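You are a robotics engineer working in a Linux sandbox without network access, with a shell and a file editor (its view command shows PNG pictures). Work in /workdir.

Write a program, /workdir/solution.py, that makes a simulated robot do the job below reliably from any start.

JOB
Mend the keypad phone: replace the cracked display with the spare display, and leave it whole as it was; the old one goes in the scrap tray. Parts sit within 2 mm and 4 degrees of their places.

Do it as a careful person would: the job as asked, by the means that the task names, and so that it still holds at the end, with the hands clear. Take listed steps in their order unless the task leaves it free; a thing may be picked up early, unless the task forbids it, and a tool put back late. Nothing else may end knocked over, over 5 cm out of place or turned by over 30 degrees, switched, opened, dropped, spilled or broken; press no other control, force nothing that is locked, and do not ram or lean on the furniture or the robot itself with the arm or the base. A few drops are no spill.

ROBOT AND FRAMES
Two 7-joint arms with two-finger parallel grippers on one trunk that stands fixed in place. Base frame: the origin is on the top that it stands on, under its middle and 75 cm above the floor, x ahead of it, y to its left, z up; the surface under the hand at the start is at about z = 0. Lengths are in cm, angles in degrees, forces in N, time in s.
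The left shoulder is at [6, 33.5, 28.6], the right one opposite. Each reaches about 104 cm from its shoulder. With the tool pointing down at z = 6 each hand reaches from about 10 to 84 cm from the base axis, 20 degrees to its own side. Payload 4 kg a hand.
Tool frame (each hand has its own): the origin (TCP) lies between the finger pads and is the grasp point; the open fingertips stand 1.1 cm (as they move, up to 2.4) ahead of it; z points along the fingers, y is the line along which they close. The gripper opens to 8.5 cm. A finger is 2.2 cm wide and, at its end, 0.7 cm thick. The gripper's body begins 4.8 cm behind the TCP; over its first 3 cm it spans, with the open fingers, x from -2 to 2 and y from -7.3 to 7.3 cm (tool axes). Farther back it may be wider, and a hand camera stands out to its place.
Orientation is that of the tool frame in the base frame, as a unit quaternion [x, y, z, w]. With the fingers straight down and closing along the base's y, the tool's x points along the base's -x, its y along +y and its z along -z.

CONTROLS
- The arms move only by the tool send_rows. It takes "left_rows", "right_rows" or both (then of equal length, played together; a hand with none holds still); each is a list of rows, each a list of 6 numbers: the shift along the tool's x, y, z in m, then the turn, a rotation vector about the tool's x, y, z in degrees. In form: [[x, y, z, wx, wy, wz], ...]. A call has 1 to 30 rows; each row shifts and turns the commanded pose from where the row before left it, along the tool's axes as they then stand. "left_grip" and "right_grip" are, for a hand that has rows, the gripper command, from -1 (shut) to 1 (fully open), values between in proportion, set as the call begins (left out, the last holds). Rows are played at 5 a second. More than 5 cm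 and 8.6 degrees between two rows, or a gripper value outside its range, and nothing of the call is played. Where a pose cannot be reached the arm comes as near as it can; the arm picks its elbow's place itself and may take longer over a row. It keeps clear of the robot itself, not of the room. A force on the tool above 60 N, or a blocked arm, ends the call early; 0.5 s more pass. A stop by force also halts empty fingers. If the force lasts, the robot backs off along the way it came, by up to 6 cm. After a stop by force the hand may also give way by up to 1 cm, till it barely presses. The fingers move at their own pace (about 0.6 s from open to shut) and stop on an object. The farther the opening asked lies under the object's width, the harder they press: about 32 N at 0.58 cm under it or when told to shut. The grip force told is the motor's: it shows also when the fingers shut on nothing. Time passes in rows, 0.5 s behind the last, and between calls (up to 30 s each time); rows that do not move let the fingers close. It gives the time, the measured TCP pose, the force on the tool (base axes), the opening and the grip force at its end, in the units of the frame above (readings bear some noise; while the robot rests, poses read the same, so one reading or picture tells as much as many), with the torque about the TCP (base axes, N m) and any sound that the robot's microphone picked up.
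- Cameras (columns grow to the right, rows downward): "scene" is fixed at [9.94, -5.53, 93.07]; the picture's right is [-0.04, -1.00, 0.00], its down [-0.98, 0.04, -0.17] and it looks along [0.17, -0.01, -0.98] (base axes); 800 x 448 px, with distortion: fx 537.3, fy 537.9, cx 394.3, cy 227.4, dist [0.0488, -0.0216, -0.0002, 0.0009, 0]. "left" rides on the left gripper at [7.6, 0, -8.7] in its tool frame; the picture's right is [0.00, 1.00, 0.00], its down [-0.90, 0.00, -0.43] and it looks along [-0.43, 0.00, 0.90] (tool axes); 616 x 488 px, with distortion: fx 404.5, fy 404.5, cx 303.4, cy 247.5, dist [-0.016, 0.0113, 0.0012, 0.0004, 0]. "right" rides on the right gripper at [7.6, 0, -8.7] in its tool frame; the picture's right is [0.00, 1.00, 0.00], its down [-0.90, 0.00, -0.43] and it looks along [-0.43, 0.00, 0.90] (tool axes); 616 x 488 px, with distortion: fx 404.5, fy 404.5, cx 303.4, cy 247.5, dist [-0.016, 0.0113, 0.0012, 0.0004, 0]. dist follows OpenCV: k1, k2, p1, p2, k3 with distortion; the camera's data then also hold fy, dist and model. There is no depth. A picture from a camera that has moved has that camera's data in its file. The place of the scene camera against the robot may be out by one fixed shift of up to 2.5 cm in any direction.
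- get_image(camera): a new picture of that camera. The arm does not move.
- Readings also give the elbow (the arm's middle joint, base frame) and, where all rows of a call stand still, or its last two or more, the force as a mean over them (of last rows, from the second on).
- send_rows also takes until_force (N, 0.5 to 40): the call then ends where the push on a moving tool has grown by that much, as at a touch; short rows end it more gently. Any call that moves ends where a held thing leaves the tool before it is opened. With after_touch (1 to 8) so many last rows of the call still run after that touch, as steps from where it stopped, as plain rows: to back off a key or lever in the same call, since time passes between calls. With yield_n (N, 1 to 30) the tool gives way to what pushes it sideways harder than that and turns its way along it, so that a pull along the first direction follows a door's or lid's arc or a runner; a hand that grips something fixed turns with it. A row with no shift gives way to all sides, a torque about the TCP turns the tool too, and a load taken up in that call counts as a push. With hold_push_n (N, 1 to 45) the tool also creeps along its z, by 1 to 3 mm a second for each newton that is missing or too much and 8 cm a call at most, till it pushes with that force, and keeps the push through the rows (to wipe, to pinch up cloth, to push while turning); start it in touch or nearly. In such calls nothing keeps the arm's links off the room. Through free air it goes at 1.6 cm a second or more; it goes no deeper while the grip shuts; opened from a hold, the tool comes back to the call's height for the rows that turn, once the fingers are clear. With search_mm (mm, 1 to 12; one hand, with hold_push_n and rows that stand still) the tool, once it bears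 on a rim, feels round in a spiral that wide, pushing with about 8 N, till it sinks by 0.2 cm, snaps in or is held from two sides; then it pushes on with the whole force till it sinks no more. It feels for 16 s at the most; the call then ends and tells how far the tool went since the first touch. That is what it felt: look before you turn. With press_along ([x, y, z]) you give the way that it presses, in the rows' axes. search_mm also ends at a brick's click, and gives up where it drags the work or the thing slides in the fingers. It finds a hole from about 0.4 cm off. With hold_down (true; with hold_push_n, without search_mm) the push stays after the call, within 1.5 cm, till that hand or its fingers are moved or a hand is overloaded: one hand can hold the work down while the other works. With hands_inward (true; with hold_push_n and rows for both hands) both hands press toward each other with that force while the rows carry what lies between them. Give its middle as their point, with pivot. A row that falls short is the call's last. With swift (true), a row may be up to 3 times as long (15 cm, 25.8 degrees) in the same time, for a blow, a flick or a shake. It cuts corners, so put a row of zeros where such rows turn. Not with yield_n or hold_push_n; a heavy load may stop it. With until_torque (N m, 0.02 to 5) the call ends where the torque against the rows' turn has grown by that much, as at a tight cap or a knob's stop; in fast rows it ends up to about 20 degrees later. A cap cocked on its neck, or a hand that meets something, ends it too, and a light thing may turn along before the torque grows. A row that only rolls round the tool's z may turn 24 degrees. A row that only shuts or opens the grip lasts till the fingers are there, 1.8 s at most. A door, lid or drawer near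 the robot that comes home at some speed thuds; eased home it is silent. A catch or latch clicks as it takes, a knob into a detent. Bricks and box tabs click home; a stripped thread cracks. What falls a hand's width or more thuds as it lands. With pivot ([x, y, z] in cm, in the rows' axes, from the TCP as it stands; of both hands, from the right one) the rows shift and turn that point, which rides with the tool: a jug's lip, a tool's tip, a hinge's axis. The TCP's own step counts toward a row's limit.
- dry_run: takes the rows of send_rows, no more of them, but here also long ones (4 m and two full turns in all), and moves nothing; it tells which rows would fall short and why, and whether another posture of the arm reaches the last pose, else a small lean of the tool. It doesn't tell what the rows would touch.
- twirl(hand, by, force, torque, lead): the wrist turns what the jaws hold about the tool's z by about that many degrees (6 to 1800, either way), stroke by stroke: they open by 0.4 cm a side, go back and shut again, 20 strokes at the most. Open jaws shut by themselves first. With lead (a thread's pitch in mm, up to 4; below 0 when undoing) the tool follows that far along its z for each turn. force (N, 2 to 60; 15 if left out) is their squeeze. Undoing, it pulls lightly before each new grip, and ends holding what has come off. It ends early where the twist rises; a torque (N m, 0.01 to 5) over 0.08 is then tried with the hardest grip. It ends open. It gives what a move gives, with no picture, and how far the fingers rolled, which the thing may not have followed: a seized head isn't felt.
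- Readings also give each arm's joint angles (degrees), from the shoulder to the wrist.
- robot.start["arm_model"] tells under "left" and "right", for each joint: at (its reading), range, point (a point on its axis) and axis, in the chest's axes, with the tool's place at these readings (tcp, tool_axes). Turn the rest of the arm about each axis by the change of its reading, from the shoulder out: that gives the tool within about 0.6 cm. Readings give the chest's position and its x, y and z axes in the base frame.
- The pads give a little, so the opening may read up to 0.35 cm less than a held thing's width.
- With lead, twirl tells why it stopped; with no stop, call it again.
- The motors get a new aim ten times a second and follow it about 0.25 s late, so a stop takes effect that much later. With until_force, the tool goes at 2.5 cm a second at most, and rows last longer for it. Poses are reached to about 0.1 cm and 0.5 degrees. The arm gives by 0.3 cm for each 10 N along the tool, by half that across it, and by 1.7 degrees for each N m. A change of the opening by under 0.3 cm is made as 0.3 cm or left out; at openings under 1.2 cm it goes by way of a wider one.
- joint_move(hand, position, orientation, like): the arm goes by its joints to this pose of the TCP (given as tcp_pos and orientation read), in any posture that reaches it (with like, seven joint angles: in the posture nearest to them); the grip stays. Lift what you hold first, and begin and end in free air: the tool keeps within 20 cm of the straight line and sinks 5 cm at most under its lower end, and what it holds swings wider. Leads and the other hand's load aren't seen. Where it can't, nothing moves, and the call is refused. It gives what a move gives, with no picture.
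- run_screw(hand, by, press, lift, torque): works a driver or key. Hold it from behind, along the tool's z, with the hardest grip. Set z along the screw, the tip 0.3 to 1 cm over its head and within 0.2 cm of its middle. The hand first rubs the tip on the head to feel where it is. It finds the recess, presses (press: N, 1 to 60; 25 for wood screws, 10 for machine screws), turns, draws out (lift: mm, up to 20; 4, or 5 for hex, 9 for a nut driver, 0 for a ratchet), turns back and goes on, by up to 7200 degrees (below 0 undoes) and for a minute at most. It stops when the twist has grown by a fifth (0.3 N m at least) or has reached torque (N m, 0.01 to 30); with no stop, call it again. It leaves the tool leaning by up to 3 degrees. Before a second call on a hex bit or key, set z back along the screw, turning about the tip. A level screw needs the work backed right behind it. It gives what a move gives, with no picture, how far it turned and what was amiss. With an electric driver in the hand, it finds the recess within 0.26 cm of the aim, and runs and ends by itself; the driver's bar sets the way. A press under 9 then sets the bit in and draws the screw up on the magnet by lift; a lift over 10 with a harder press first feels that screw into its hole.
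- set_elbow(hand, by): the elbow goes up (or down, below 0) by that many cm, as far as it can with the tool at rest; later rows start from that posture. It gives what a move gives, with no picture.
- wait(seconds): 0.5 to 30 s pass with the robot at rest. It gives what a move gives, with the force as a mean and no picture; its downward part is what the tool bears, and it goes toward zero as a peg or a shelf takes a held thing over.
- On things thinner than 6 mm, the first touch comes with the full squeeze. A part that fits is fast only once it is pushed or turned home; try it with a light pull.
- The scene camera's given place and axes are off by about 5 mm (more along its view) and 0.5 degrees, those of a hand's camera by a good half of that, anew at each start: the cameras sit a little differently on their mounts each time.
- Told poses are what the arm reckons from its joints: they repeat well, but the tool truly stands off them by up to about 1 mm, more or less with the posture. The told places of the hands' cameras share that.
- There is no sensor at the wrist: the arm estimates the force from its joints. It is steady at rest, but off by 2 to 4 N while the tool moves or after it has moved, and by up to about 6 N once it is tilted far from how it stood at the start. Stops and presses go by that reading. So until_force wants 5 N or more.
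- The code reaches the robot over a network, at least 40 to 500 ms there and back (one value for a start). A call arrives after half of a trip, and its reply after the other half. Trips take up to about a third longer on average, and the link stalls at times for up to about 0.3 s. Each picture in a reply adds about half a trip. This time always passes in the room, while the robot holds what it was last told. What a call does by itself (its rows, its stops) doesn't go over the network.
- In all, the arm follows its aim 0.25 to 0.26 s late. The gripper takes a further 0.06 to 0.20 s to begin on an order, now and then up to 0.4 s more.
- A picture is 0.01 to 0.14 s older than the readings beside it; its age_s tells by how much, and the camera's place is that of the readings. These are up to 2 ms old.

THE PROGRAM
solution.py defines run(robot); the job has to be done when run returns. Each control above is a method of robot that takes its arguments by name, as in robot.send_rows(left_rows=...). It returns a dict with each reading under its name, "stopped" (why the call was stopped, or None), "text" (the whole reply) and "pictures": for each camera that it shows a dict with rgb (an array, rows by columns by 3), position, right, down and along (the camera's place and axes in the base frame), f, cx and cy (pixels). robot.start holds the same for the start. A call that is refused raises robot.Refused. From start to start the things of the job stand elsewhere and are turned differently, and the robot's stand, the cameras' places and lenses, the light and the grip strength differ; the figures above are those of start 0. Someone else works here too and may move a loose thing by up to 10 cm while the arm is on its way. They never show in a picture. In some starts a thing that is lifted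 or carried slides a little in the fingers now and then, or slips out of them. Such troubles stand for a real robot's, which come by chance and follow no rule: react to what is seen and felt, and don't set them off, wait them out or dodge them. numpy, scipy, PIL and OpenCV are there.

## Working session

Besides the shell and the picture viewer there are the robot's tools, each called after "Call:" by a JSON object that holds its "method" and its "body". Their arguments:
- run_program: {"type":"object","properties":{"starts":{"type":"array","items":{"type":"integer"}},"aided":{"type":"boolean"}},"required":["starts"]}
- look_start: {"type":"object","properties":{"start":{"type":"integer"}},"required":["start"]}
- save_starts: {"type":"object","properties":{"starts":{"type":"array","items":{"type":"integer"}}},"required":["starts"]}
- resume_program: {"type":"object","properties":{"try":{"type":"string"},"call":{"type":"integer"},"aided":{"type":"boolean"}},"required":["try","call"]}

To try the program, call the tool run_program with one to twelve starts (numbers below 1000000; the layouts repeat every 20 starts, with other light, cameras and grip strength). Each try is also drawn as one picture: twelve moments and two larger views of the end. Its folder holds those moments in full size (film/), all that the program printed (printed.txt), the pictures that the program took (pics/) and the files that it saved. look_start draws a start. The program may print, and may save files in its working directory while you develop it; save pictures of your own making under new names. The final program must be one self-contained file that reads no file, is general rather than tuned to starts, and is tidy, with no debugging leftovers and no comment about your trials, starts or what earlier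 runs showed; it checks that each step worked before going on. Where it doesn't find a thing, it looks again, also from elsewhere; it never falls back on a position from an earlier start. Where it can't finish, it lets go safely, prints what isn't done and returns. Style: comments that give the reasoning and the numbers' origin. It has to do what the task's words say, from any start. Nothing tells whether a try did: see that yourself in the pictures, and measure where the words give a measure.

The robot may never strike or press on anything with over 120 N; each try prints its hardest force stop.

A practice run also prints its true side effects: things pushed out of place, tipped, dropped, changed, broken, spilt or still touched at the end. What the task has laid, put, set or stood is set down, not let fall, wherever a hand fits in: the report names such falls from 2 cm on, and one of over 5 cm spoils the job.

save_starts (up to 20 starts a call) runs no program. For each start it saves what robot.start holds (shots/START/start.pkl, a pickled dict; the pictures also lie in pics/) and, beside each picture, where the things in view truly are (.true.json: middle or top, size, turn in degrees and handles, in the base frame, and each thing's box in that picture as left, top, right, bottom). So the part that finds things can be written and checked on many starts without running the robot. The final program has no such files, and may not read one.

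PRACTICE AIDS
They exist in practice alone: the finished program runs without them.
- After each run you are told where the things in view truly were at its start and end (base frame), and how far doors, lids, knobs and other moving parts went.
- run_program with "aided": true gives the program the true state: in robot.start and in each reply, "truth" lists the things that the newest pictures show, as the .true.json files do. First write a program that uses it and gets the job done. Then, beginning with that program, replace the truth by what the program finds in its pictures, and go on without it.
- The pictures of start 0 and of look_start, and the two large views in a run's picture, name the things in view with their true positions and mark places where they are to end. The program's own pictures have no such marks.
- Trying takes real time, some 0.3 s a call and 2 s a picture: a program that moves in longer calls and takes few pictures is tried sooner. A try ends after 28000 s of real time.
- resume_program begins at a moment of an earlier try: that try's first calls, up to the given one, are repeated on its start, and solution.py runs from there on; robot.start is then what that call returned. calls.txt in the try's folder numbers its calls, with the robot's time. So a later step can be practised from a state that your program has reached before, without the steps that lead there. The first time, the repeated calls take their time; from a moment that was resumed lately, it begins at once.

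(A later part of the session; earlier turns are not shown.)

```bash
cd /workdir; cat src/d_view.py
```

```text
# ------------------------------------------------------------------ finding things in a picture

class View:
    """One picture with its camera's pose, and which of its pixels are not hidden."""

    def __init__(self, picture, camera=None):
        if camera is None:
            camera = shift(*picture["position"])
            axes = np.column_stack([picture["right"], picture["down"], picture["along"]])
            camera[:3, :3] = Rotation.from_matrix(axes).as_matrix()
        self.picture, self.camera = picture, camera
        rgb = cv2.GaussianBlur(picture["rgb"].astype(np.float32), (0, 0), 0.6)
        # The grey table gives the camera's brightness and colour cast.
        value = rgb.max(axis=2)
        grey = (rgb.min(axis=2) > 0.72 * value) & (value > 0.5 * np.percentile(value, 95))
        self.rgb = rgb / np.median(rgb[grey], axis=0)
        self.free = np.ones(value.shape, np.float32)

    def project(self, points):
        local = carry(inverse(self.camera), points)
        depth = np.maximum(local[..., 2], 0.5)
        x, y = np.clip(local[..., 0] / depth, -2, 2), np.clip(local[..., 1] / depth, -2, 2)
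        k1, k2, p1, p2, k3 = self.picture["dist"]
        r2 = np.minimum(x * x + y * y, 1.2)
        scale = 1 + r2 * (k1 + r2 * (k2 + r2 * k3))
        x, y = (x * scale + 2 * p1 * x * y + p2 * (r2 + 2 * x * x),
                y * scale + 2 * p2 * x * y + p1 * (r2 + 2 * y * y))
        return np.stack([self.picture["f"] * x + self.picture["cx"],
                         self.picture["fy"] * y + self.picture["cy"]], axis=-1)

    def hide(self, points):
        """Leave out the pixels behind a convex body, from now on."""
        cv2.fillConvexPoly(self.free, cv2.convexHull(self.project(points).round().astype(np.int32)), 0)

    def sample(self, pixels):
        """The colours at a 2-d array of pixels, and which of them can be seen."""
        pixels = pixels.astype(np.float32)
        return (cv2.remap(self.rgb, pixels, None, cv2.INTER_CUBIC, borderMode=cv2.BORDER_REPLICATE),
                cv2.remap(self.free, pixels, None, cv2.INTER_NEAREST) > 0.5)

    def plan(self, frame, half_x, half_y, cell):
        """The plane z = 0 of a frame as seen from straight above; rows follow x, columns y."""
        xs, ys = (cell * np.arange(-round(half / cell), round(half / cell) + 1) for half in (half_x, half_y))
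        grid = np.stack([*np.meshgrid(xs, ys, indexing="ij"), np.zeros((len(xs), len(ys)))], axis=-1)
        return self.sample(self.project(carry(frame, grid)))


def match_edges(view, model, pose, reach):
    """For each edge point in sight: its place, the way across it in the picture, where along
    that way the picture has such an edge (within reach, px), and how clear that edge is."""
    edges = model.edges
    eye = carry(inverse(pose), view.camera[:3, 3])
    places = edges[:, :3].copy()
    places[:, 2] -= edges[:, 9] * (np.sum((eye - places) * edges[:, 6:9], axis=1) > 0)
    pixels = view.project(carry(pose, places))
    along = view.project(carry(pose, places + 0.05 * edges[:, 3:6])) - pixels
    along /= np.linalg.norm(along, axis=1, keepdims=True) + 1e-9
    across = along[:, ::-1] * [1, -1]
    outward = view.project(carry(pose, places + 0.05 * edges[:, 6:9])) - pixels
    across *= np.sign(np.sum(across * outward, axis=1, keepdims=True))

    steps = np.arange(-reach - 2.5, reach + 2.6, 0.5)
    line = pixels[:, None] + steps[:, None] * across[:, None]
    rgb, seen = view.sample(line)
    rgb = (rgb + sum(view.sample(line + 1.5 * way * along[:, None])[0] for way in (-1, 1))) / 3
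    shares, rows = colour_shares(rgb), np.arange(len(edges))
    inner, outer = shares[edges[:, 10].astype(int), rows], shares[edges[:, 11].astype(int), rows]
    outer = np.where(edges[:, 11:] == COLOURS.index("any"), 1 - 0.6 * inner, outer)
    # An edge is a peak of the colour's slope, with the right colours 2 px to either side.
    slope = np.linalg.norm(rgb[:, 5:-3] - rgb[:, 3:-5], axis=2)
    contrast = slope / (rgb[:, 4:-4].mean(axis=2) + 0.2)
    clear = contrast / (contrast + 0.08) * (0.15 + 0.85 * inner[:, :-8]) * (0.15 + 0.85 * outer[:, 8:])
    before, here, after = slope[:, :-2], slope[:, 1:-1], slope[:, 2:]
    peak = (here > before) & (here >= after) & seen[:, 1:-9] & seen[:, 9:-1]
    clear = clear[:, 1:-1] * peak
    best = np.argmax(clear * np.exp(-0.5 * (steps[5:-5] / max(reach, 1)) ** 2), axis=1)
    before, here, after = before[rows, best], here[rows, best], after[rows, best]
    offset = steps[5:-5][best] + 0.25 * np.clip((after - before) / (2 * here - before - after + 1e-9), -1, 1)
    middle = len(steps) // 2
    shown = seen[:, middle - 4] & seen[:, middle + 4]
    return (places[shown], across[shown], (np.sum(pixels * across, axis=1) + offset)[shown],
            clear[rows, best][shown])


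def match_spots(view, model, pose):
    """Matches like those of edges: each bright spot's centroid gives one across and one along the picture."""
    spots = model.spots
    steps = np.linspace(-1, 1, 21)
    grid = np.stack([*np.meshgrid(steps, steps), np.zeros((21, 21))], axis=-1).reshape(-1, 3)
    window = spots[:, None, :3] + grid * np.c_[spots[:, 3:5], np.zeros(len(spots))][:, None]
    rgb, seen = view.sample(view.project(carry(pose, window)))
    value = rgb[np.arange(len(spots)), :, spots[:, 5].astype(int)]
    low, high = np.percentile(value, [15, 98], axis=1, keepdims=True)
    weight = ramp((value - low) / (high - low + 1e-6), 0.25, 0.75)
    centroids = np.sum(weight[..., None] * window, axis=1) / (weight.sum(axis=1, keepdims=True) + 1e-9)
    clear = ramp((high / (low + 0.05))[:, 0], 1.2, 1.7)
    shown = seen.all(axis=1)
    return (np.repeat(spots[shown, :3], 2, axis=0), np.tile(np.eye(2), (shown.sum(), 1)),
            view.project(carry(pose, centroids[shown])).ravel(), np.repeat(clear[shown], 2))


class Fit:
    """A model's pose in a picture, with the shares of it that are in sight and that match."""

    NUDGES = [move(*(0.01 * axis)) for move in (shift, turn) for axis in np.eye(3)]
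    SPOT_WORTH = 3.0    # a spot averages over about as many pixels as three edge points

    def __init__(self, view, model, guess, spread, reaches=(9, 6, 4, 3, 2)):
        """spread: how far the pose may be from the guess, along and about its own axes."""
        self.pose, self.sight, self.match = guess, 0.0, 0.0
        for reach in reaches:
            places, ways, found, clear = match_edges(view, model, self.pose, reach)
            worth = np.ones(len(found))
            if len(model.spots):
                spots = match_spots(view, model, self.pose)
                places, ways, found, clear = map(np.concatenate, zip((places, ways, found, clear), spots))
                worth = np.append(worth, np.full(len(spots[2]), self.SPOT_WORTH))
            if len(found) < 12:
                return

            def misses(pose):
                return np.sum(view.project(carry(pose, places)) * ways, axis=1) - found

            # Least squares that trust a match the less the farther it misses.
            for slack in (reach / 1.5, reach / 3, reach / 4):
                miss = misses(self.pose)
                slopes = np.column_stack([(misses(self.pose @ nudge) - miss) / 0.01 for nudge in self.NUDGES])
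                weight = worth * clear / (1 + (miss / slack) ** 2) ** 2
                strayed = inverse(guess) @ self.pose
                strayed, hold = np.append(strayed[:3, 3], angles(strayed)), 1 / np.square(spread)
                step = -np.linalg.solve(slopes.T @ (slopes * weight[:, None]) + np.diag(hold),
                                        slopes.T @ (weight * miss) + hold * strayed)
                self.pose = self.pose @ shift(*step[:3]) @ turn(*step[3:])
        self.sight = worth.sum() / (len(model.edges) + 2 * self.SPOT_WORTH * len(model.spots))
        # Lengthwise edges also match a pose that is off lengthwise, so the worse direction counts.
        hit = worth * ramp(clear, 0.03, 0.15) * ramp(abs(misses(self.pose)), model.slack, model.slack / 2)
        ends = view.project(carry(self.pose, [[0, 0, 0], [1, 0, 0]]))
        lengthwise = abs(ways @ (ends[1] - ends[0])) > 0.7 * np.linalg.norm(ends[1] - ends[0])
        self.match = min(hit[group].sum() / (worth[group].sum() + 1) for group in (lengthwise, ~lengthwise))
        if len(model.patches):
            rgb, seen = view.sample(view.project(carry(self.pose, model.patches[:, :3]))[None])
            shares = colour_shares(rgb)[model.patches[:, 3].astype(int), 0, np.arange(len(model.patches))]
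            self.match *= ramp((shares[seen[0]].sum() + 0.5) / (seen.sum() + 1), 0.1, 0.5)


def scan(view, model, guess, radius, swing, count):
    """The likeliest poses in the plane of a guess, within a radius and a swing in yaw of it."""
    size = np.hypot(model.length, model.width) / 2
    cell = max(0.1, radius / 150, size / 60)
    margin, span = int(1.3 * size / cell) + 3, int(radius / cell)
    half = (margin + span) * cell
    rgb, seen = view.plan(guess, half, half, cell / 2)
    rgb, seen = cv2.GaussianBlur(rgb, (0, 0), 0.9)[::2, ::2], seen[::2, ::2]
    shares = colour_shares(rgb)
    slope_x, slope_y = np.gradient(rgb, axis=(0, 1)) / (rgb.mean(axis=2, keepdims=True) + 0.2)
    layers = {}

    def layer(inner, outer=None, way=None):
        """How well each cell shows a colour, or an edge that faces one of 16 ways.  Hidden cells count a little."""
        if (inner, outer, way) not in layers:
            score = shares[inner]
            if way is not None:
                x, y = np.cos(way * np.pi / 8), np.sin(way * np.pi / 8)
                contrast = np.maximum(np.linalg.norm(x * slope_x + y * slope_y, axis=2)
                                      - 0.7 * np.linalg.norm(y * slope_x - x * slope_y, axis=2), 0)
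                beyond = 1 - 0.6 * score if COLOURS[outer] == "any" else shares[outer]
                aside = np.round([1.3 * x, 1.3 * y]).astype(int)
                score = (contrast / (contrast + 0.05) * (0.15 + 0.85 * np.roll(score, aside, (0, 1)))
                         * (0.15 + 0.85 * np.roll(beyond, -aside, (0, 1))))
                score = cv2.blur(cv2.dilate(score.astype(np.float32), np.ones((3, 3))), (3, 3))
            layers[inner, outer, way] = np.where(seen, score, 0.25).astype(np.float32)
        return layers[inner, outer, way]

    edges, patches = model.edges[::1 + len(model.edges) // 70], model.patches
    eye = carry(inverse(guess), view.camera[:3, 3])
    stride = np.degrees(2 * cell / size)
    best, best_yaw = np.zeros((2, 2 * span + 1, 2 * span + 1), np.float32)
    for yaw in stride * np.arange(-int(swing / stride), int(swing / stride) + 1):
        places = carry(turn(z=yaw), np.vstack([edges[:, :3], patches[:, :3]]))
        places += (eye - places) * (places[:, 2:] / (places[:, 2:] - eye[2]))    # as seen on the plane
        cells = np.clip(np.round(places[:, :2] / cell).astype(int) + margin, 0, 2 * margin)
        ways = np.round((np.arctan2(edges[:, 7], edges[:, 6]) + np.radians(yaw)) * 8 / np.pi).astype(int) % 16
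        keys = [*zip(*edges[:, 10:].astype(int).T, ways), *zip(patches[:, 3].astype(int))]
        total = np.zeros_like(best)
        for (row, column), key in zip(cells, keys):
            total += layer(*key)[row:row + len(best), column:column + len(best)]
        best_yaw[total > best] = yaw
        best = np.maximum(best, total)
    poses = []
    while len(poses) < count and best.max() > 0:
        row, column = np.unravel_index(best.argmax(), best.shape)
        poses.append(guess @ shift((row - span) * cell, (column - span) * cell) @ turn(z=best_yaw[row, column]))
        cv2.circle(best, (int(column), int(row)), int(0.3 * size / cell), 0, -1)
    return poses


GOOD_MATCH = 0.62   # a right pose matches 0.75 to 1, a wrong one about 0.5 or less,
SURE_MATCH = 0.74   # but the best of a whole table's wrong ones nearly 0.7
LEVEL = (1, 1, 0.3, 0.5, 0.5, 10)       # spreads for a thing that lies flat at about the guessed height
LOOSE = (1, 1, 1, 15, 15, 10)           # and for one that may lie anyhow


def find(view, model, guess, radius, swing, spread=LOOSE, sight=0.45, rises=(0,), accept=None, least=GOOD_MATCH):
    """The model's pose near a guess (or that much higher), or None."""
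    def fitted(seeds, **options):
        fits = [Fit(view, model, seed, spread, **options) for seed in seeds]
        return [fit for fit in fits if fit.sight > sight and (accept is None or accept(view, fit.pose))]

    def rank(fit):
        return fit.match + 0.2 * fit.sight

    count = 1 if radius < 1 else 3
    seeds = [scan(view, model, shift(z=rise) @ guess, radius, swing, count) for rise in rises]
    fits = fitted(sum(seeds, []))
    if radius < 3:      # where the guess is good, a short reach keeps the fit off the neighbours' edges
        fits += fitted([guess, seeds[0][0]], reaches=(3, 2, 2))
    fits.sort(key=rank, reverse=True)
    if spread is LOOSE and not (fits and fits[0].match > 0.75):
        # A thing that leans, or lies higher or lower than guessed, looks stretched in the guess's plane.
        planes = []
        for centre in [fit.pose for fit in fits[:1] if fit.match > 0.25] + [poses[0] for poses in seeds]:
            sightline = view.camera[:3, 3] - centre[:3, 3]
            planes += [centre @ turn(*lean) for lean in ((0, 15), (0, -15), (15, 0), (-15, 0))]
            planes += [shift(*(sightline * step)) @ centre for step in (-0.06, 0.06)]
        fits += fitted(scan(view, model, plane, 0.9, 10, 1)[0] for plane in planes)
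    fits.sort(key=rank, reverse=True)
    note("    find", [f"{f.match:.2f}/{f.sight:.2f}" for f in fits[:3]], view=view, model=model, fits=fits)  #D
    return fits[0].pose if fits and fits[0].match > least else None


def crack_share(view, pose):
    """The share of a display's screen that thin bright lines cover."""
    rgb, seen = view.plan(pose @ shift(0.15), 1.6, 1.3, 0.04)
    lines = cv2.morphologyEx(rgb.max(axis=2), cv2.MORPH_TOPHAT, np.ones((9, 9)))
    return np.sum((lines > 0.12) & seen) / (seen.sum() + 1)


def area_in_tray(view, tray):
    """How many square cm of the tray's floor are seen not to be yellow; a display has 16, either side up."""
    rgb, seen = view.plan(tray @ shift(z=-1.4), 5.0, 4.5, 0.1)
    hue, saturation, _ = np.moveaxis(cv2.cvtColor(np.maximum(rgb, 1e-3), cv2.COLOR_RGB2HSV), -1, 0)
    return 0.01 * np.sum(seen & ((saturation < 0.4) | (abs(hue - HUES["yellow"]) > 30)))


def is_bare(view, pose, half_x, half_y):
    """Whether a rectangle is in sight and of one even colour; soft shadows don't count."""
    rgb, seen = view.plan(pose, half_x, half_y, 0.1)
    rgb = np.log(cv2.GaussianBlur(rgb, (0, 0), 1.5).clip(0) + 0.1)
    return seen.all() and np.linalg.norm(np.gradient(rgb, axis=(0, 1)), axis=0).max() < 0.04


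def is_display_back(view, pose):
    """A display's back is plain, and about as bright as the table, which no screen is."""
    return is_bare(view, pose, 1.8, 1.4) and view.plan(pose, 1.8, 1.4, 0.1)[0].mean() > 0.8
```

```bash
cd /workdir; cat src/e_hand.py
```

```text
# ------------------------------------------------------------------ the hand

class Trouble(Exception):
    """A step went wrong; another attempt may put it right."""


DOWN = turn(y=180)      # fingers straight down, closing along y, the camera on the robot's side
OPEN = 8.5
TOUCH = 6.0             # the arm's force reading is off by up to 4 N while it moves


def tip_reach(width):
    """How far the fingertips stand ahead of the TCP at an opening (measured by touching the table)."""
    return np.interp(width, [0, 2, 3.6, 4.2, 5, 6, 7, OPEN], [2.44, 2.44, 2.32, 2.25, 2.11, 1.92, 1.66, 1.1])


def apart(a, b):
    """The distance and the angle between two poses."""
    between = inverse(a) @ b
    return np.linalg.norm(between[:3, 3]), np.linalg.norm(angles(between))


class Hand:
    def __init__(self, robot, side, sounds):
        self.robot, self.side = robot, side
        self.sounds = sounds    # what the microphone picks up during its moves goes onto this list
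        self.outward = 1 if side == "left" else -1
        self.shoulder = np.array([6.0, 33.5 * self.outward])
        self.load = None        # the part that it holds
        self.grip = None        # the way it took that part
        self.hold = None        # and the part's pose in the tool frame
        self.read(robot.start)
        self.aim = self.tool    # the commanded pose, from which the next rows go on
        self.mount = inverse(self.tool) @ View(robot.start["pictures"][side]).camera
        self.calibrated = False
        self.depth_fix = 0.0    # its grips go that much deeper: the camera's height may still be 1 mm off

    def read(self, reply):
        self.tool = shift(*reply[self.side + "_tcp_pos"])
        self.tool[:3, :3] = Rotation.from_quat(reply[self.side + "_orientation"]).as_matrix()
        self.width = reply[self.side + "_grip_width"]
        self.squeeze = reply[self.side + "_finger_force"]
        self.force = np.array(reply[self.side + "_ft_force"])  #D
        self.sounds += [line for line in reply["text"].splitlines() if line.startswith("heard")]
        self.stopped = reply["stopped"] or ""
        if self.stopped:
            self.aim = self.tool
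        if self.load and not self.grips():
            part, self.load = self.load, None
            part.pose, part.sure = self.tool @ self.hold, False
            raise Trouble(f"the {part.name} slipped out of the fingers")

    def grips(self):
        """Empty fingers close on to the opening asked, and stop pressing."""
        return self.squeeze > 5 and self.width > self.grip.width - 0.4

    def send(self, rows, **options):
        try:
            self.read(self.robot.send_rows(**{self.side + "_rows": rows}, **options))
        except self.robot.Refused as refusal:
            raise Trouble(f"a move was refused: {refusal}")

    def rows(self, target, step):
        """A straight way to a target; a row may go 5 cm and 8.6 degrees."""
        way = inverse(self.aim) @ target
        distance, angle = apart(self.aim, target)
        count = max(1, int(np.ceil(distance / step)), int(np.ceil(angle / 8)))
        spin = angles(way) / count
        return [[*map(float, carry(turn(*(-i * spin)), way[:3, 3]) / count / 100), *map(float, spin)]
                for i in range(count)]

    def move(self, target, step=4.0, touch=None, width=None):
        """One go toward a target; with touch, it ends at that much added force.  Tells if it was stopped."""
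        options = {} if touch is None else {"until_force": touch}
        if width is not None:
            options[self.side + "_grip"] = 2 * width / OPEN - 1
        dbg = show(inverse(self.aim) @ target)  #D
        rows, self.aim = self.rows(target, step), target
        for first in range(0, len(rows), 30):
            self.send(rows[first:first + 30], **options)
            note("      mv", dbg, "err", show(inverse(target) @ self.tool), self.force, "STOP" * bool(self.stopped))  #D
            if self.stopped:
                note("    stopped:", self.stopped[-70:], self.tool[:3, 3], self.force) if "as much" not in self.stopped else 0  #D
                return True
        # The arm ends up to 0.6 mm and 0.25 degrees off its aim, differently each time; correcting
        # all of that would only make it hunt.  Where it ends far off, the aim has been set back to it.
        distance, angle = apart(target, self.tool)
        way, share = inverse(target) @ self.tool, 1.0 if distance > 0.2 or angle > 1 else 0.3
        self.aim = target @ shift(*(share * way[:3, 3])) @ turn(*(share * angles(way)))
        return False

    def go(self, target, step=4.0, within=0.3, width=None):
        """Move through free air and make sure of arriving."""
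        for _ in range(4):
            stopped = self.move(target, step, width=width)
            distance, angle = apart(self.tool, target)
            if distance < within and angle < 2:
                return
            if stopped and "left the tool" not in self.stopped:
                break
        if distance > 0.4 or angle > 2:
            raise Trouble(f"the hand ended {distance:.1f} cm and {angle:.0f} degrees short of its aim")

    def set_width(self, width):
        self.send([[0.0] * 6], **{self.side + "_grip": 2 * width / OPEN - 1})

    def out_of_ring(self, pose, nearest, farthest):
        """The level way by which a pose lies outside a ring round the shoulder."""
        way = pose[:2, 3] - self.shoulder
        return way * (1 - np.clip(np.linalg.norm(way), nearest, farthest) / np.linalg.norm(way))

    def in_ring(self, pose):
        """Upright and near the table, the hand gets to within 23 to 69.5 of its shoulder; 1 is kept in hand."""
        return not self.out_of_ring(pose, 24, 68.5).any()

    def reaches(self, target):
        try:
            return "every row" in self.robot.dry_run(**{self.side + "_rows": self.rows(target, 4.0)[:30]})["text"]
        except self.robot.Refused:
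            return False

    def lifted(self, pose, floor, width=OPEN):
        """A tool pose, raised as far as needed for the fingertips and the load to be above a floor."""
        width = min(width, self.width)
        points = block((-1.1, 1.1), (-width / 2 - 0.7, width / 2 + 0.7), [tip_reach(width)])
        if self.load:
            points = np.vstack([points, carry(self.hold, self.load.model.corners())])
        return shift(z=max(0.0, floor - carry(pose, points)[:, 2].min())) @ pose

    def rise(self, floor, width=OPEN, step=4.0):
        above = self.lifted(self.tool, floor, width)
        if apart(self.tool, above)[0] > 0.15:
            self.go(above, step)

    def travel(self, target, floor, width=None):
        """Up, then across to a target (or to above it), keeping over a floor; the opening changes on the way."""
        narrowest = OPEN if width is None else width
        self.rise(floor, narrowest)
        self.go(self.lifted(target, floor, narrowest), width=width)

    def enter(self):
        """To a place high over the work, from where the way to either is clear of the own shoulder."""
        self.go(shift(30, 10 * self.outward, 28) @ DOWN, within=1)

    def park(self):
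        """The arms don't avoid each other, so the idle one waits far out on its own side."""
        self.go(shift(28, 52 * self.outward, 38) @ turn(z=40 * self.outward) @ DOWN, within=1)

    def look(self):
        picture = self.robot.get_image(camera=self.side)["pictures"][self.side]
        view = View(picture, self.tool @ self.mount)
        tip, half = tip_reach(self.width), self.width / 2
        for side in (-1, 1):        # the pads, and the links behind them
            view.hide(carry(self.tool, block((-1.13, 1.13), side * (half + np.array([0, 0.8])), (tip, tip - 3.8))))
            view.hide(carry(self.tool, np.vstack([
                block((-0.8, 0.8), side * (half + np.array([0.3, 1.6])), [tip - 1]),
                block((-1.7, 1.1), side * (half + np.array([0.3, 3.2])), [tip - 6])])))
        note(view=view, hand=self)  #D
        return view

    def seen_mount(self, view):
        """The camera sits up to 9 mm off its told place.  A picture of the open fingers tells where."""
        view = View(view.picture, view.camera)
        fit = Fit(view, FINGERS, self.tool, (0.5, 0.5, 0.5, 0.6, 0.3, 0.6), (36, 24, 16, 10, 6, 4, 3, 2))
        note("  calibrate", show(inverse(self.tool) @ fit.pose), round(fit.match, 2))  #D
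        return inverse(fit.pose) @ view.camera if fit.match > 0.4 else None
```

```bash
cd /workdir; sed -n 1,290p src/f_job.py
```

```text
# ------------------------------------------------------------------ the job

class Grip:
    """A way to take a part: its width there, the opening that goes round it, how far under its top
    the fingertips go, and where.  Endwise, the fingers close along the part's length."""

    def __init__(self, width, opening, depth, place=(0, 0), endwise=False):
        self.width, self.opening, self.depth, self.endwise = width, opening, depth, endwise
        self.pose = shift(*place, tip_reach(width) - depth) @ turn(z=90 * endwise) @ DOWN    # the tool's, on the part


class Part:
    def __init__(self, name, model, seat, play, grips, presser=None, accept=lambda view, pose: True):
        self.name, self.model = name, model
        self.held_model = model                     # its looks in the grip
        self.accept = accept                        # tells it from its look-alike
        self.other_face = None                      # model and test for its underside, if that may lie up
        self.seat = shift(seat[0], 0, seat[1])      # its pose on the board
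        self.play = play                            # how far to a side it can lie on its seat
        self.grips, self.grip = grips, grips[0]     # the first fits its seat; the others serve where a side is blocked
        self.presser = presser                      # if it snaps on: the opening that puts a fingertip on each side
        self.pose, self.sure = None, False          # where it was last, and whether it should still be there
        self.state = "seated"                       # or "stowed", "scrapped", or "astray" from its grip till then
        self.heights = None                         # of its corners over the seat, as first seen in the phone
        self.misses = 0                             # failed grips in a row

    def swap_faces(self):
        (self.model, self.accept), self.other_face = self.other_face, (self.model, self.accept)
        self.held_model = self.model

    def room(self, pose, endwise=False):
        """Its outline at a pose, with half of the gap that a finger needs to either side, or the whole at its ends."""
        return outline(pose, self.model.length / 2 + (1.3 if endwise else 0.3), self.model.width / 2 + 0.7)

    def offset(self, pose):
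        """For a pose in the phone's frame: its worst corner's sideways miss of the seat, and each corner's height."""
        corners = self.model.corners()[1::2]
        errors = carry(inverse(self.seat) @ pose, corners) - corners
        return abs(errors[:, :2]).max(), errors[:, 2]


CRACKED = 0.03          # cracks cover about a tenth of the broken screen
PROUD = 0.065           # a part on its seat's rim stands 1 mm high, one that has not snapped 1.4 mm
BOARD_HEIGHT = 1.95     # over the table
CARRY, HOVER = 3.3, 4.2     # the phone's keys, the highest things about, are 2.7 high; a fall from here is short
ATTEMPTS = 12
# Points on the table to look at, one after the other, for a thing that is not where it was.
OUTLOOKS = [(28, 0), (26, 18), (26, -20), (38, 10), (38, -16), (16, 8), (16, -12), (30, 32)]


class Job:
    def __init__(self, robot):
        self.sounds = []            # since the last part was gripped
        self.left, self.right = Hand(robot, "left", self.sounds), Hand(robot, "right", self.sounds)
        self.hand = self.left       # the one at work
        # The keypad is held by its keys, just above its thin base; the displays at their very foot,
        # since the rounded fingertips ride over an edge that they overlap by less than 2 mm.
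        self.cover = Part("cover", COVER, (0, 0.639), 0.11, presser=4.2,
                          grips=[Grip(5.0, 6.0, 0.62)] + [Grip(0.55, 1.55, 0.62, (-1.9, y)) for y in (-2.21, 2.21)])
        self.keypad = Part("keypad", KEYPAD, (-2.63, 0.746), 0.065,
                           grips=[Grip(3.7, 4.7, 0.36), Grip(4.5, 5.3, 0.36, endwise=True)])
        self.bezel = Part("bezel", BEZEL, (2.696, 0.443), 0.09, presser=3.3,
                          grips=[Grip(4.3, 5.1, 0.42), Grip(5.05, 5.85, 0.42, endwise=True)])
        self.cracked = Part("cracked display", DISPLAY, (2.68, 0.42), 0.06,
                            grips=[Grip(3.6, 4.15, 0.52), Grip(4.4, 5.2, 0.42, endwise=True)],
                            accept=lambda view, pose: crack_share(view, pose) > CRACKED)
        self.spare = Part("spare display", DISPLAY, (2.68, 0.42), 0.06,
                          grips=[Grip(3.6, 4.4, 0.42), Grip(4.4, 5.2, 0.42, endwise=True)],
                          accept=lambda view, pose: crack_share(view, pose) < CRACKED)
        self.cracked.other_face = DISPLAY_BACK, is_display_back     # scrap may go into the tray either side up
        self.spare.state = "stowed"
        self.stack = [self.spare, self.bezel, self.keypad, self.cover]      # the mended phone, from the bottom
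        self.phone = self.mat = self.tray = None
        self.table = 0.0
        self.overviews = []     # pictures from high up, to tell bare places by
        self.taken = []         # places that turned out not to be free

    def steps(self):
        """Each step starts from however things are, and does nothing more where it is done already."""
        yield "find the phone, the mat and the tray", self.get_ready
        for part in self.stack[:0:-1]:
            yield f"take off the {part.name}", lambda part=part: self.take_off(part)
        yield "put the cracked display in the scrap tray", self.scrap
        for part in self.stack:
            yield f"fit the {part.name}", lambda part=part: self.put_in(part)

    # ---- looking

    def ready_hand(self):
        """Looking for things wants an empty hand whose camera's place is known."""
        if self.hand.load:
            self.stow()
        mounts = []
        for point in [] if self.hand.calibrated else OUTLOOKS:
            mount = self.hand.seen_mount(self.overview(point, 32))
            if mount is not None:
                for other in mounts:
                    if apart(mount, other)[0] < 0.08:       # two pictures agree on it
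                        self.hand.mount, self.hand.calibrated = (mount + other) / 2, True
                        return
                mounts.append(mount)
        if not self.hand.calibrated:
            raise Trouble("the fingers can't be made out")

    def choose_hand(self, pose):
        """The left hand does all that it can, so that one camera sees a part before and after.  The right
        one takes over close to the left shoulder, far from it, and past the left wrist's stop at -50 degrees."""
        hand = self.left if self.left.in_ring(pose) and yaw_of(pose) > -50 else self.right
        if hand is not self.hand:
            note("  CHANGE HANDS")  #D
            self.withdraw()
            self.hand.park()
            self.hand = hand
            hand.enter()
            self.ready_hand()

    def overview(self, point, distance):
        """A picture of a point on the table from that far above, or from as near to there as is easy to reach."""
        # The camera is 7.6 short of the TCP and 8.7 over it; at 17 degrees the point shows above the fingers.
        # Beyond x = 38 stands the leaflet.
        hand = self.hand
        target = shift(min(point[0] + 7.6 - 0.3 * distance, 38), point[1], self.table + distance - 8.7) @ DOWN
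        hand.rise(self.table + 8)
        with suppress(Trouble):     # by the other arm's foot it ends short; the picture from there will do
            hand.go(shift(*-hand.out_of_ring(target, 26, 61)) @ target, within=1, width=OPEN)
        self.overviews.append(hand.look())
        return self.overviews[-1]

    def seek(self, name, model, near, tops, **options):
        """Look for a thing: round where it was, from two heights, and then all over the table."""
        self.ready_hand()
        looks = [] if near is None else [(near[:2, 3], 19, 11, GOOD_MATCH), (near[:2, 3], 30, 18, SURE_MATCH)]
        # The leaflet, which shows the same parts, stands at x = 42 to 50; nothing real is behind its foot.
        farthest = 45 if near is None else max(45, near[0, 3] + 3)
        swing = 90 if model is DISPLAY_BACK else 180    # a plain rectangle is taken the way round that suits the wrist
        for point, distance, radius, least in looks + [(point, 32, 20, SURE_MATCH) for point in OUTLOOKS]:
            pose = find(self.overview(point, distance), model, shift(*point, self.table), radius, swing,
                        rises=tops, least=least, **options)
            if pose is not None and -0.7 < pose[2, 3] - self.table < 5 and tilt_of(pose) < 50 and pose[0, 3] < farthest:
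                return pose
        raise Trouble(f"the {name} is nowhere to be seen")

    def seek_part(self, part):
        others = [other.pose for other in self.stack if other.state == "stowed" and other.sure and other is not part]

        def accept(view, pose):     # from afar, the keypad can pass for a cracked display
            return part.accept(view, pose) and all(apart(pose, other)[0] > 1.5 for other in others)

        # It may lie on the table or the mat, on the ribs or the fixture's plate, or on the phone.
        tops = part.model.height + np.array([0.15, 1.05, 2.1])
        try:
            part.pose = self.seek(part.name, part.model, part.pose, tops, accept=accept)
        except Trouble:
            if part.other_face and part.state == "astray":      # it may have turned over as it fell
                part.swap_faces()
            raise
        part.sure = True

    def seek_level(self, name, model, near):
        """A big flat thing seen in part can be mistaken, so it gets a second look from right above."""
        rough = self.seek(name, model, near, [model.height], spread=LEVEL, sight=0.25)
        return levelled(self.seek(name, model, rough, [model.height], spread=LEVEL, sight=0.5))

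    def hover(self, part):
        return max(self.table + HOVER, carry(part.pose, part.model.corners())[:, 2].max() + 1)

    def flat_if_possible(self, view, part, pose):
        """Beside another thing's edge, a part that lies flat on the table or the mat can seem to lean, higher up."""
        if tilt_of(pose) < 3:
            return pose
        least = max(0.85, Fit(view, part.model, pose, LOOSE, (2,)).match - 0.03)
        sightline = pose[:3, 3] - view.camera[:3, 3]
        for ground in (0, MAT.height):
            drop = self.table + ground + part.model.height - pose[2, 3]
            sunk = levelled(shift(*sightline * drop / sightline[2]) @ pose)
            fit = max((Fit(view, part.model, sunk @ shift(x, y), (1, 1, 0.05, 0.5, 0.5, 3), (3, 2, 2))
                       for x in (-0.15, 0, 0.15) for y in (-0.15, 0, 0.15)), key=lambda fit: fit.match)
            note("    flat?", show(fit.pose), round(fit.match, 2), least)  #D
            if fit.match > least:
                return fit.pose
        return pose

    def locate(self, part):
        """Bring an open hand over a part and measure where it lies; gives the picture."""
        self.ready_hand()
        for _ in range(5):
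            if not part.sure:
                self.seek_part(part)
            self.choose_hand(part.pose)
            self.hand.travel(levelled(part.pose) @ part.grip.pose, self.hover(part), part.grip.opening)
            view = self.hand.look()
            pose = find(view, part.model, part.pose, 2.0, 15, accept=part.accept)
            part.sure = pose is not None
            if part.sure:
                pose = self.flat_if_possible(view, part, pose)
                distance, angle = apart(pose, part.pose)
                part.pose = pose
                note("  located", part.name, show(pose), truth=part.name)  #D
                if distance < 0.6 and angle < 5:
                    return view
        raise Trouble(f"the {part.name} can't be made out from close by")

    def watch_load(self, needed=True):
        """Measure how the held part lies in the fingers now; gives the picture."""
        hand, part = self.hand, self.hand.load
        view = hand.look()
        part.pose = hand.tool @ hand.hold
        pose = find(view, part.held_model, part.pose, 0.9, 6, sight=0.35)
        if pose is None:
            pose = find(view, part.held_model, part.pose, 3.0, 30, rises=(0, -0.8))
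        if pose is not None:
            hand.hold, part.pose = inverse(hand.tool) @ pose, pose
        elif needed:        # setting it down by touch can do without
            raise Trouble(f"the {part.name} can't be made out in the fingers")
        note("  hold", show(hand.grip.pose @ hand.hold), hand.width, "UNSEEN" * (pose is None), truth=part.name)  #D
        return view

    def watch_phone(self, view, part):
        """Measure the phone in the picture that shows a part over it; gives the part's offset from its seat.

        The phone has a few mm of play in its fixture, so only the phone's own features will do."""
        for near, far, right, left in part.model.solids:
            view.hide(carry(part.pose, block((near, far), (right, left), (-part.model.height / 2, 0))))
        under = [other for other in (self.bezel, self.keypad) if other.state == "seated" and other is not part]
        model = draw_board(pads=self.keypad not in under)
        for other in under:
            model.add(other.model, other.seat)
        pose = find(view, model, levelled(self.phone), 0.7, 3, LEVEL, sight=0.15)
        if pose is None:
            raise Trouble(f"the phone can't be made out under the {part.name}")
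        self.phone = pose
        note("  on phone", show(inverse(part.seat) @ inverse(pose) @ part.pose), "phone", show(pose))  #D
        return part.offset(inverse(pose) @ part.pose)

    def check_seat(self, part):
        """Look at a part that lies loose; gives its miss of the seat and how far its highest corner stands proud."""
        view = self.locate(part)
        if apart(part.pose, self.phone @ part.seat)[0] > 1:
            return np.inf, np.inf
        miss, heights = self.watch_phone(view, part)
        note("  CHECK", part.name, round(miss, 3), heights - part.heights)  #D
        return miss, (heights - part.heights).max()

    # ---- picking up and setting down

    def hindered(self, part, grip):
        """Whether a finger would come down on another thing, or on the ground beside a part that leans."""
        tool = part.pose @ grip.pose
        # A finger is 2.2 wide and about 1.1 thick; at the height of the tray's rim it is 0.7 thicker.
        fingers = [outline(tool @ shift(y=side * (grip.opening / 2 + 0.55)), 1.2, 0.55) for side in (-1, 1)]
        things = [TRAY.outline(self.tray, 0.7)]
        things += [other.model.outline(other.pose) for other in self.stack if other.state == "stowed"]
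        if part.pose[2, 3] < self.table + PLATE.height + 0.2:
            things.append(PLATE.outline(self.phone))
        # Its tip lands up to 1.1 from the part's side, and has to get 0.3 under the part's top.
        return (part.model.height - 1.1 * abs(tool[2, 1]) < 0.3
                or any(overlap(finger, thing) for finger in fingers for thing in things))

    def plan_grip(self, part):
        """The grip to try next, and how far aside and how much deeper than usual; each grip gets two tries in turn."""
        grips = part.grips[:1] if part.state == "seated" else part.grips
        if part.state == "astray":      # having fallen, it may lean on something or lie against it
            grips = sorted(grips, key=lambda grip: self.hindered(part, grip))
        rounds, index = divmod(part.misses // 2, len(grips))
        aside = (0, 0, -0.9, 0.9)[rounds % 4] * (grips[index].width > 1)
        deeper = self.hand.depth_fix
        if part.state == "astray" and part.model.height < 0.5:      # a thin part: down to what it lies on
            deeper += 0.8 if rounds or part.misses % 2 else 0.12
        return grips[index], aside, deeper

    def pick(self, part):
        """Grip a part that has just been located, and lift it."""
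        hand = self.hand
        grip, aside, deeper = self.plan_grip(part)
        part.misses += 1
        # Small tilts are the fit's noise.
        target = (part.pose if tilt_of(part.pose) > 3 else levelled(part.pose)) @ grip.pose @ shift(aside)
        if grip.endwise and hand is self.right:     # each wrist turns farther one way
            target = target @ turn(z=180)
        if grip is not part.grip:
            hand.travel(target, self.hover(part), grip.opening)
        hand.go(target @ shift(z=-grip.depth - 0.4), step=1.0, within=0.15)
        hand.move(target @ shift(z=deeper), step=0.12, touch=TOUCH)
        note("  at grip", part.grips.index(grip), aside, deeper, show(inverse(target) @ hand.tool), bool(hand.stopped), hand.force)  #D
        if grip.depth + (inverse(target) @ hand.tool)[2, 3] < 0.25:
            self.taken.append(outline(part.pose, 1, 1))
            part.misses += part.misses % 2      # no second try of this grip
            raise Trouble(f"a finger landed on something beside the {part.name}")
        hand.grip = grip
        hand.set_width(max(grip.width - 0.75, 0))       # 0.6 under its width gives the full squeeze
```

```bash
cd /workdir; sed -n 290,561p src/f_job.py; cat dev/dbg.py; cat /tmp/t1.py; cat /tmp/xmove.py
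```

```text
        hand.set_width(max(grip.width - 0.75, 0))       # 0.6 under its width gives the full squeeze
        note("  gripped", hand.width, hand.squeeze, hand.force)  #D
        if not hand.grips() or hand.width > grip.width + 0.3:
            if part.state != "astray":      # too high, they ride over the part; too deep, they catch what is under it
                hand.depth_fix = np.clip(hand.depth_fix + (-0.08 if hand.grips() else 0.08), -0.16, 0.16)
            hand.set_width(grip.opening)
            raise Trouble(f"the fingers closed badly on the {part.name}")
        hand.load, hand.hold = part, inverse(hand.tool) @ part.pose
        part.state, part.misses = "astray", 0
        self.sounds.clear()
        if part.pose[2, 3] < self.table + 1:
            self.slide_clear(PLATE, self.phone)
            self.slide_clear(TRAY, self.tray)
        hand.move(shift(z=1.0) @ hand.aim, step=0.25)       # slowly: a snapped part lets go with a jerk
        hand.rise(self.table + CARRY)
        if part is self.keypad:
            part.held_model = draw_squeezed_keypad(hand.squeeze, grip.endwise)
        self.watch_load(needed=False)

    def slide_clear(self, thing, pose):
        """Draw the held part away from the plate (it stands on feet) or the tray (it has a lip) by the shortest way."""
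        hand = self.hand
        corners = carry(inverse(pose) @ hand.tool @ hand.hold, hand.load.model.corners())[:, :2]
        signs = np.sign(corners.mean(axis=0))
        depths = np.array([thing.length, thing.width]) / 2 + 0.5 - (corners * signs).min(axis=0)
        axis = depths.argmin()
        if 0 < depths[axis] < 3:    # any farther in, it lies in the tray
            way = pose[:2, axis] * signs[axis] * depths[axis]
            hand.move(shift(*way, 0.1) @ hand.aim, step=0.2, touch=2 * TOUCH)

    def fetch(self, part):
        if self.hand.load is not part:
            view = self.locate(part)
            if part.heights is None:        # the fit's own errors, up to 0.8 mm, are the same when it is put back
                part.heights = self.watch_phone(view, part)[1].clip(-0.08, 0.08)
                if part is self.cracked:
                    self.spare.heights = part.heights
                note("  first heights", part.heights)  #D
            self.pick(part)

    def release(self):
        part, self.hand.load = self.hand.load, None
        part.pose, part.sure = self.hand.tool @ self.hand.hold, True
        self.hand.set_width(self.hand.grip.opening)

    def lower(self, target):
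        """Lower the hand till its load rests; tells whether that was at the target's height."""
        hand = self.hand
        ground = carry(target @ hand.hold, hand.load.model.corners())[:, 2].min()
        first = hand.lifted(target, ground)     # fingertips that stand out under the load may land first
        touched = hand.move(shift(z=0.5) @ first, step=0.4, touch=TOUCH)
        touched = touched or hand.move(shift(z=-0.6) @ target, step=0.12, touch=TOUCH)
        note("  lowered", touched, show(inverse(target) @ hand.tool), hand.force)  #D
        return touched and target[2, 3] - 0.3 < hand.tool[2, 3] < first[2, 3] + 0.3

    def free_place(self, part):
        """Where a part can wait: on the mat if there is room in reach, or else on the table by the phone."""
        hand = self.hand
        # The ribs take three parts side by side; a short part lies across two ribs.
        rib_x = RIBS[1] if part is self.cover else (RIBS[1] + RIBS[2]) / 2
        grounds = [self.mat @ shift(rib_x, y, RIB_HEIGHT) for y in (5.2, -6.6, -0.9)]
        grounds += [self.mat @ shift(-6.6, y) for y in (5, 1)]      # the flat, clear of the spare's stand
        on_mat = len(grounds)
        level = shift(*self.phone[:2, 3], self.table) @ turn(z=yaw_of(self.phone))
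        grounds += sorted((level @ shift(x, y) for x in range(-12, 9) for y in range(-20, 25)),
                          key=lambda pose: apart(pose, level)[0])
        # An open finger reaches 0.8 beyond a part's room; the phone may lie a few mm off the middle of its plate.
        blocked = [PLATE.outline(level, 1.3), TRAY.outline(self.tray, 1.2)] + self.taken
        blocked += [other.room(other.pose) for other in self.stack + [self.cracked] if other is not part]
        for wary in (True, False):      # failing a place that was seen to be bare, the touch on the way down will tell
            for index, ground in enumerate(grounds):
                place, room = ground @ shift(z=part.model.height), part.room(ground, hand.grip.endwise)
                if (not any(overlap(room, other) for other in blocked)
                        and (index < on_mat or not wary or any(
                            is_bare(view, ground, part.model.length / 2 + 0.5, part.model.width / 2 + 1.2)
                            for view in self.overviews))
                        and hand.in_ring(place) and hand.reaches(place @ inverse(hand.hold))):
                    return place
        raise Trouble(f"there is no free place for the {part.name}")

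    def stow(self):
        """Set the held part down, away from the phone, and see where it lies."""
        hand, part = self.hand, self.hand.load
        place = self.free_place(part)
        hand.travel(place @ inverse(hand.hold), self.table + CARRY)
        self.watch_load(needed=False)       # it may have slid on the way
        hand.travel(place @ inverse(hand.hold), self.table + CARRY)
        if not self.lower(place @ inverse(hand.hold)):
            self.taken.append(outline(place, 1, 1))
            raise Trouble(f"the place for the {part.name} was not as expected")
        self.release()
        self.locate(part)
        part.state = "stowed"

    # ---- the steps

    def get_ready(self):
        if self.phone is not None:
            return
        # The hands start close over the standing leaflet (26.5 high): up first, then back.
        self.right.rise(33)
        self.right.park()
        self.left.rise(33)
        self.left.enter()
        self.seek_part(self.cover)
        self.mat = self.seek_level("parts mat", MAT, None)
        self.spare.pose = self.mat @ shift(-5.5, -4.5)      # the mat's stand for a spare part
        self.seek_part(self.spare)
        self.tray = self.seek_level("scrap tray", TRAY, None)
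        self.locate(self.cover)
        self.phone = levelled(self.cover.pose) @ inverse(self.cover.seat)
        self.table = self.phone[2, 3] - BOARD_HEIGHT
        for part in (self.keypad, self.bezel, self.cracked):
            part.pose, part.sure = self.phone @ part.seat, True
        note("mat", show(self.mat), "tray", show(self.tray), "spare", show(self.spare.pose), "table", self.table)  #D

    def take_off(self, part):
        if part.state != "stowed":
            self.fetch(part)
            self.stow()

    def check_tray(self):
        """Find the tray anew; tells whether the cracked display lies in it, at least two thirds in sight."""
        self.tray = self.seek_level("scrap tray", TRAY, self.tray)
        note("  area in tray", area_in_tray(self.overviews[-1], self.tray))  #D
        if self.cracked.state != "seated" and area_in_tray(self.overviews[-1], self.tray) > 11:
            self.cracked.state = "scrapped"
        return self.cracked.state == "scrapped"

    def scrap(self):
        part = self.cracked
        if self.check_tray():
            return
        self.fetch(part)
        for _ in range(4):
            self.hand.travel(self.tray_target(), self.table + CARRY)
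            tray = find(self.watch_load(needed=False), TRAY, self.tray, 11, 90, LEVEL, sight=0.2)
            if tray is None:
                raise Trouble("the scrap tray is not where it was")
            shifted, self.tray = apart(tray, self.tray)[0], levelled(tray)
            if shifted < 1:
                break
        if not self.lower(self.tray_target()):
            raise Trouble("the display did not come to rest on the tray's floor")
        self.release()
        if not self.check_tray():
            raise Trouble("the cracked display is not in the tray")

    def tray_target(self):
        """The tool's pose that has the held part on the tray's floor, 0.4 over the table."""
        hand = self.hand
        # Half turned along the arm, the hand keeps its camera clear of the other arm's foot.  Where the tray
        # is too far or too near, it leans, so that the wrist (33 up the tool) stays within easy reach.
        x, y = self.tray[:2, 3] - hand.shoulder
        lean_x, lean_y = np.degrees(hand.out_of_ring(self.tray, 27, 66) / 33)
        place = shift(*self.tray[:2, 3], -10) @ turn(lean_y, -lean_x) @ turn(z=np.degrees(np.arctan2(y, x)) / 2)
        return hand.lifted(place @ inverse(hand.hold), self.table + 0.4)

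    def put_in(self, part):
        """Bring a part onto its seat, from wherever it is, and see that it sits as low as at first."""
        for other in self.stack[:self.stack.index(part):-1]:
            self.take_off(other)
        miss = proud = np.inf
        if self.hand.load is not part:
            miss, proud = self.check_seat(part)
        if miss > part.play + 0.04 or proud > (0.3 if part.presser else PROUD):
            if self.hand.load is not part:
                self.pick(part)
            self.insert(part)
            miss, proud = self.check_seat(part)
        for force in (24, 32) if part.presser else ():
            if miss < part.play + 0.04 and proud < 0.3 and not self.snapped():
                self.press(part, force)
                miss, proud = self.check_seat(part)
        # After a snap the picture only has to rule out a gross fault.
        if miss > part.play + 0.04 or proud > (2 * PROUD if part.presser and self.snapped() else PROUD):
            raise Trouble(f"the {part.name} is not down on its seat")
        part.state = "seated"
        if part is self.keypad:     # it serves as a mark for the cover, wherever in its play it has come to lie
            lies = inverse(self.phone) @ part.pose
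            part.seat = shift(*lies[:2, 3], part.seat[2, 3]) @ turn(z=yaw_of(lies))

    def snapped(self):
        return any("snap" in sound for sound in self.sounds)

    def insert(self, part):
        """Set the held part into its seat, and let go."""
        hand = self.hand

        def over_seat(height):
            return self.phone @ part.seat @ shift(z=height) @ inverse(hand.hold)

        def check_hold():
            slid = part.grip.pose @ hand.hold
            if apart(slid, np.eye(4))[1] > 7 or abs(slid[0, 3]) > 0.25 * part.model.length or abs(slid[2, 3]) > 0.25:
                self.stow()
                raise Trouble(f"the {part.name} needs a new grip")

        check_hold()
        hand.travel(over_seat(0), self.table + CARRY)
        self.watch_phone(self.watch_load(), part)
        check_hold()
        for attempt in range(8):
            hand.move(over_seat(0.7), step=0.4, touch=8)
            if attempt == 0:
                self.watch_phone(self.watch_load(), part)
                hand.move(over_seat(0.6), touch=8)
            # On a slow way straight down the arm keeps to its line within about 0.2 mm.
            hand.move(over_seat(-0.6), step=0.1, touch=TOUCH)
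            miss, heights = self.watch_phone(self.watch_load(), part)
            note("  TOUCH", part.name, round(miss, 3), heights, bool(hand.stopped))  #D
            # A snap part rests 1.5 mm high.  Beside a display, the fingertips land first, on its seat's rim.
            if miss < 0.8 * part.play + 0.004 * attempt and heights.mean() < (0.55 if part is self.spare else 0.27):
                break
        else:
            raise Trouble(f"the {part.name} won't go onto its seat")
        if part.presser:
            hand.move(shift(z=-1.4) @ hand.aim, step=0.1, touch=24 if part is self.cover else 18)
            note("  pushed", show(inverse(self.phone @ part.seat) @ hand.tool @ hand.hold))  #D
        self.release()

    def press(self, part, force):
        """Press a part home with a fingertip on each of its sides."""
        hand = self.hand
        top = levelled(part.pose) @ shift(z=tip_reach(part.presser)) @ DOWN
        hand.go(shift(z=0.6) @ top, step=1.0, width=part.presser)
        hand.move(shift(z=-2.0) @ top, step=0.1, touch=force)
        note("  pressed", force, show(inverse(self.phone @ part.seat) @ hand.tool @ shift(z=tip_reach(hand.width)) @ DOWN))  #D

    # ---- the end

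    def put_away(self):
        if self.hand.load:
            self.stow()

    def let_go(self):
        """The last resort for a part that is still held: straight down till it rests."""
        if self.hand.load:
            self.hand.move(shift(z=-6) @ self.hand.aim, step=0.15, touch=TOUCH)
            self.release()

    def withdraw(self):
        self.hand.rise(self.table + 8)
        self.hand.enter()


def run(robot):
    job = Job(robot)
    steps = list(job.steps())
    done, failures = 0, [0] * len(steps)
    while done < len(steps) and max(failures) < ATTEMPTS:
        name, step = steps[done]
        note("STEP", name)  #D
        try:
            step()
            done += 1
        except Trouble as trouble:
            print(f"{name}: {trouble}")
            failures[done] += 1
            if failures[done] % 3 == 0 and done > 0:    # the fault may lie with the part underneath
                done -= 1
    for step in (job.put_away, job.let_go, job.withdraw):
        try:
            step()
        except Trouble as trouble:
            print(f"at the end: {trouble}")
    if done < len(steps):
        print(f"Not done: gave up trying to {steps[failures.index(ATTEMPTS)][0]}.")
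        print("Not in the phone:", ", ".join(part.name for part in job.stack if part.state != "seated") or "nothing")
        print("The cracked display is", "in" if job.cracked.state == "scrapped" else "not in", "the scrap tray.")
    else:
        print("The phone is whole again with the spare display, and the cracked one is in the scrap tray.")

# ---- development wrapper
import pickle, traceback
np.set_printoptions(precision=3,suppress=True,linewidth=220)
def show(T): return np.r_[T[:3,3],angles(T)].round(3)
REC=[]; STATE={'truth':None,'n':0,'t':0,'known':{}}
NAMES={'cover':'phone cover','bezel':'display bezel'}
import builtins
LOG=[]
def say(*a): LOG.append(' '.join(map(str,a)))
def print(*a,**k): say('>>',*a,f'[#{len(REC)-1} c{STATE["n"]}]'); builtins.print(*a,**k)
def note(*a,view=None,hand=None,model=None,fits=None,truth=None):
    if hand is not None:
        REC.append(dict(pic=view.picture,camera=view.camera.copy(),tool=hand.tool.copy(),w=hand.width,free=view.free>0,truth=STATE['truth'],finds=[],call=STATE['n'])); return
    if fits is not None:
        if REC: REC[-1]['finds'].append((next((k for k in('COVER','KEYPAD','BEZEL','DISPLAY','MAT','TRAY') if globals()[k].length==model.length),'PHONE'),[(f.pose,f.match,f.sight) for f in fits[:3]]))
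        a=(f'    #{len(REC)-1} c{STATE["n"]}',REC[-1]['finds'][-1][0],*a[1:])
    if truth and STATE['truth']:
        a+=tuple(f"TRUE {x['centre']} {x['yaw']+90:.0f} t{x['tilt']}" for x in STATE['truth'] if x['name']==NAMES.get(truth,truth))
    if a and a[0]=='STEP': a+=(f"[call {STATE['n']} t {STATE['t']}]",)
    say(*a)
class Spy:
    def __init__(s,r): s.r=r; s.start=r.start; s.Refused=r.Refused
    def __getattr__(s,k):
        f=getattr(s.r,k)
        def call(**kw):
            o=f(**kw); STATE['n']+=1; STATE['t']=o.get('t',STATE['t'])
            for l in o.get('text','').splitlines():
                if l.startswith('heard'): say('    <',l,'>')
            t=o.get('truth')
            if t is not None and k=='get_image':
                STATE['truth']=t=t['things'] if isinstance(t,dict) else t
                for x in t:
                    if x['name'] in('parts mat','scrap tray','leaflet') and x['centre'][1]<35:
                        p=STATE['known'].get(x['name'])
                        if p and np.hypot(p[0]-x['centre'][0],p[1]-x['centre'][1])>.3: print('  !! MOVED',x['name'],p,x['centre'],x['yaw'])
                        STATE['known'][x['name']]=x['centre']
            return o
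        return call
_run=run
def run(robot):
    try: _run(Spy(robot))
    except Exception: traceback.print_exc(file=__import__('sys').stdout)
    for r in REC: r['free']=np.packbits(r['free'])
    pickle.dump(REC,open('rec.pkl','wb'))
    open('log.txt','w').write('\n'.join(LOG)+'\n')
    print('END calls',STATE['n'],'pictures',len(REC),'t',STATE['t'])
exec(open('/workdir/dev/use.py').read())
import json,time
def vw(p):
    d=json.load(open(p[:-4]+'.json')); d['rgb']=cv2.imread(p)[:,:,::-1].copy(); return View(d)
tops=BEZEL.height+np.array([.15,1.05,2.1])
for n,pt,r in (('164',(29.9,-13.9),11),('167',(29.9,-13.9),18),('175',(26,-20),20),('180',(38,-16),20),('190',(29.9,-13.9),11)):
    v=vw(f'runs/041_start173/pics/{n}_left.png'); t=time.time()
    p=find(v,BEZEL,shift(*pt,0),r,180,rises=tops)
    print(n,round(time.time()-t,1),[(show(f.pose).round(1).tolist(),round(f.match,2)) for f in LASTF[:3]])
    for rise in tops[:1]:
        print('   seeds',[show(s).round(1)[[0,1,5]].tolist() for s in scan(v,BEZEL,shift(*pt,rise),r,180,6)])
    for yaw in (0,90,180,-90):
        g=scan(v,BEZEL,shift(34.2,-17,.44)@turn(z=yaw),1.5,8,1)[0]
        f=Fit(v,BEZEL,g,LOOSE); f2=Fit(v,BEZEL,g,LOOSE,(3,2,2)); print('   true',yaw,show(f.pose).round(1),round(f.match,2),round(f2.match,2))

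# ---- experiment: beliefs are put off by up to 10 cm, as if someone had moved the thing
_rng=None
def _off():
    a=_rng.uniform(0,2*np.pi); r=_rng.uniform(5,10); return shift(r*np.cos(a),r*np.sin(a))
_gr=Job.get_ready
def _get_ready(self):
    global _rng
    first=self.phone is None
    _gr(self)
    if first:
        _rng=np.random.default_rng(int(abs(self.tray[0,3])*1000))
        self.mode=_rng.integers(3)
        if self.mode==0:
            o=_off(); self.mat=o@self.mat; self.spare.pose=o@self.spare.pose; say('XX mat off',show(o))
        if self.mode==1:
            o=_off(); self.tray=o@self.tray; say('XX tray off',show(o))
        print('mode',self.mode)
Job.get_ready=_get_ready
_pi=Job.put_in
def _put_in(self,part):
    if self.mode and part.state=='stowed' and not hasattr(part,'xx'):
        part.xx=1; o=_off(); part.pose=o@part.pose; say('XX',part.name,'off',show(o))
    _pi(self,part)
Job.put_in=_put_in
_pk=Job.pick
def _pick(self,part):
    _pk(self,part)
    if self.mode==2 and part is self.cracked and not hasattr(part,'xx'):
        part.xx=1; o=_off(); self.tray=o@self.tray; say('XX tray off late',show(o))
Job.pick=_pick
```

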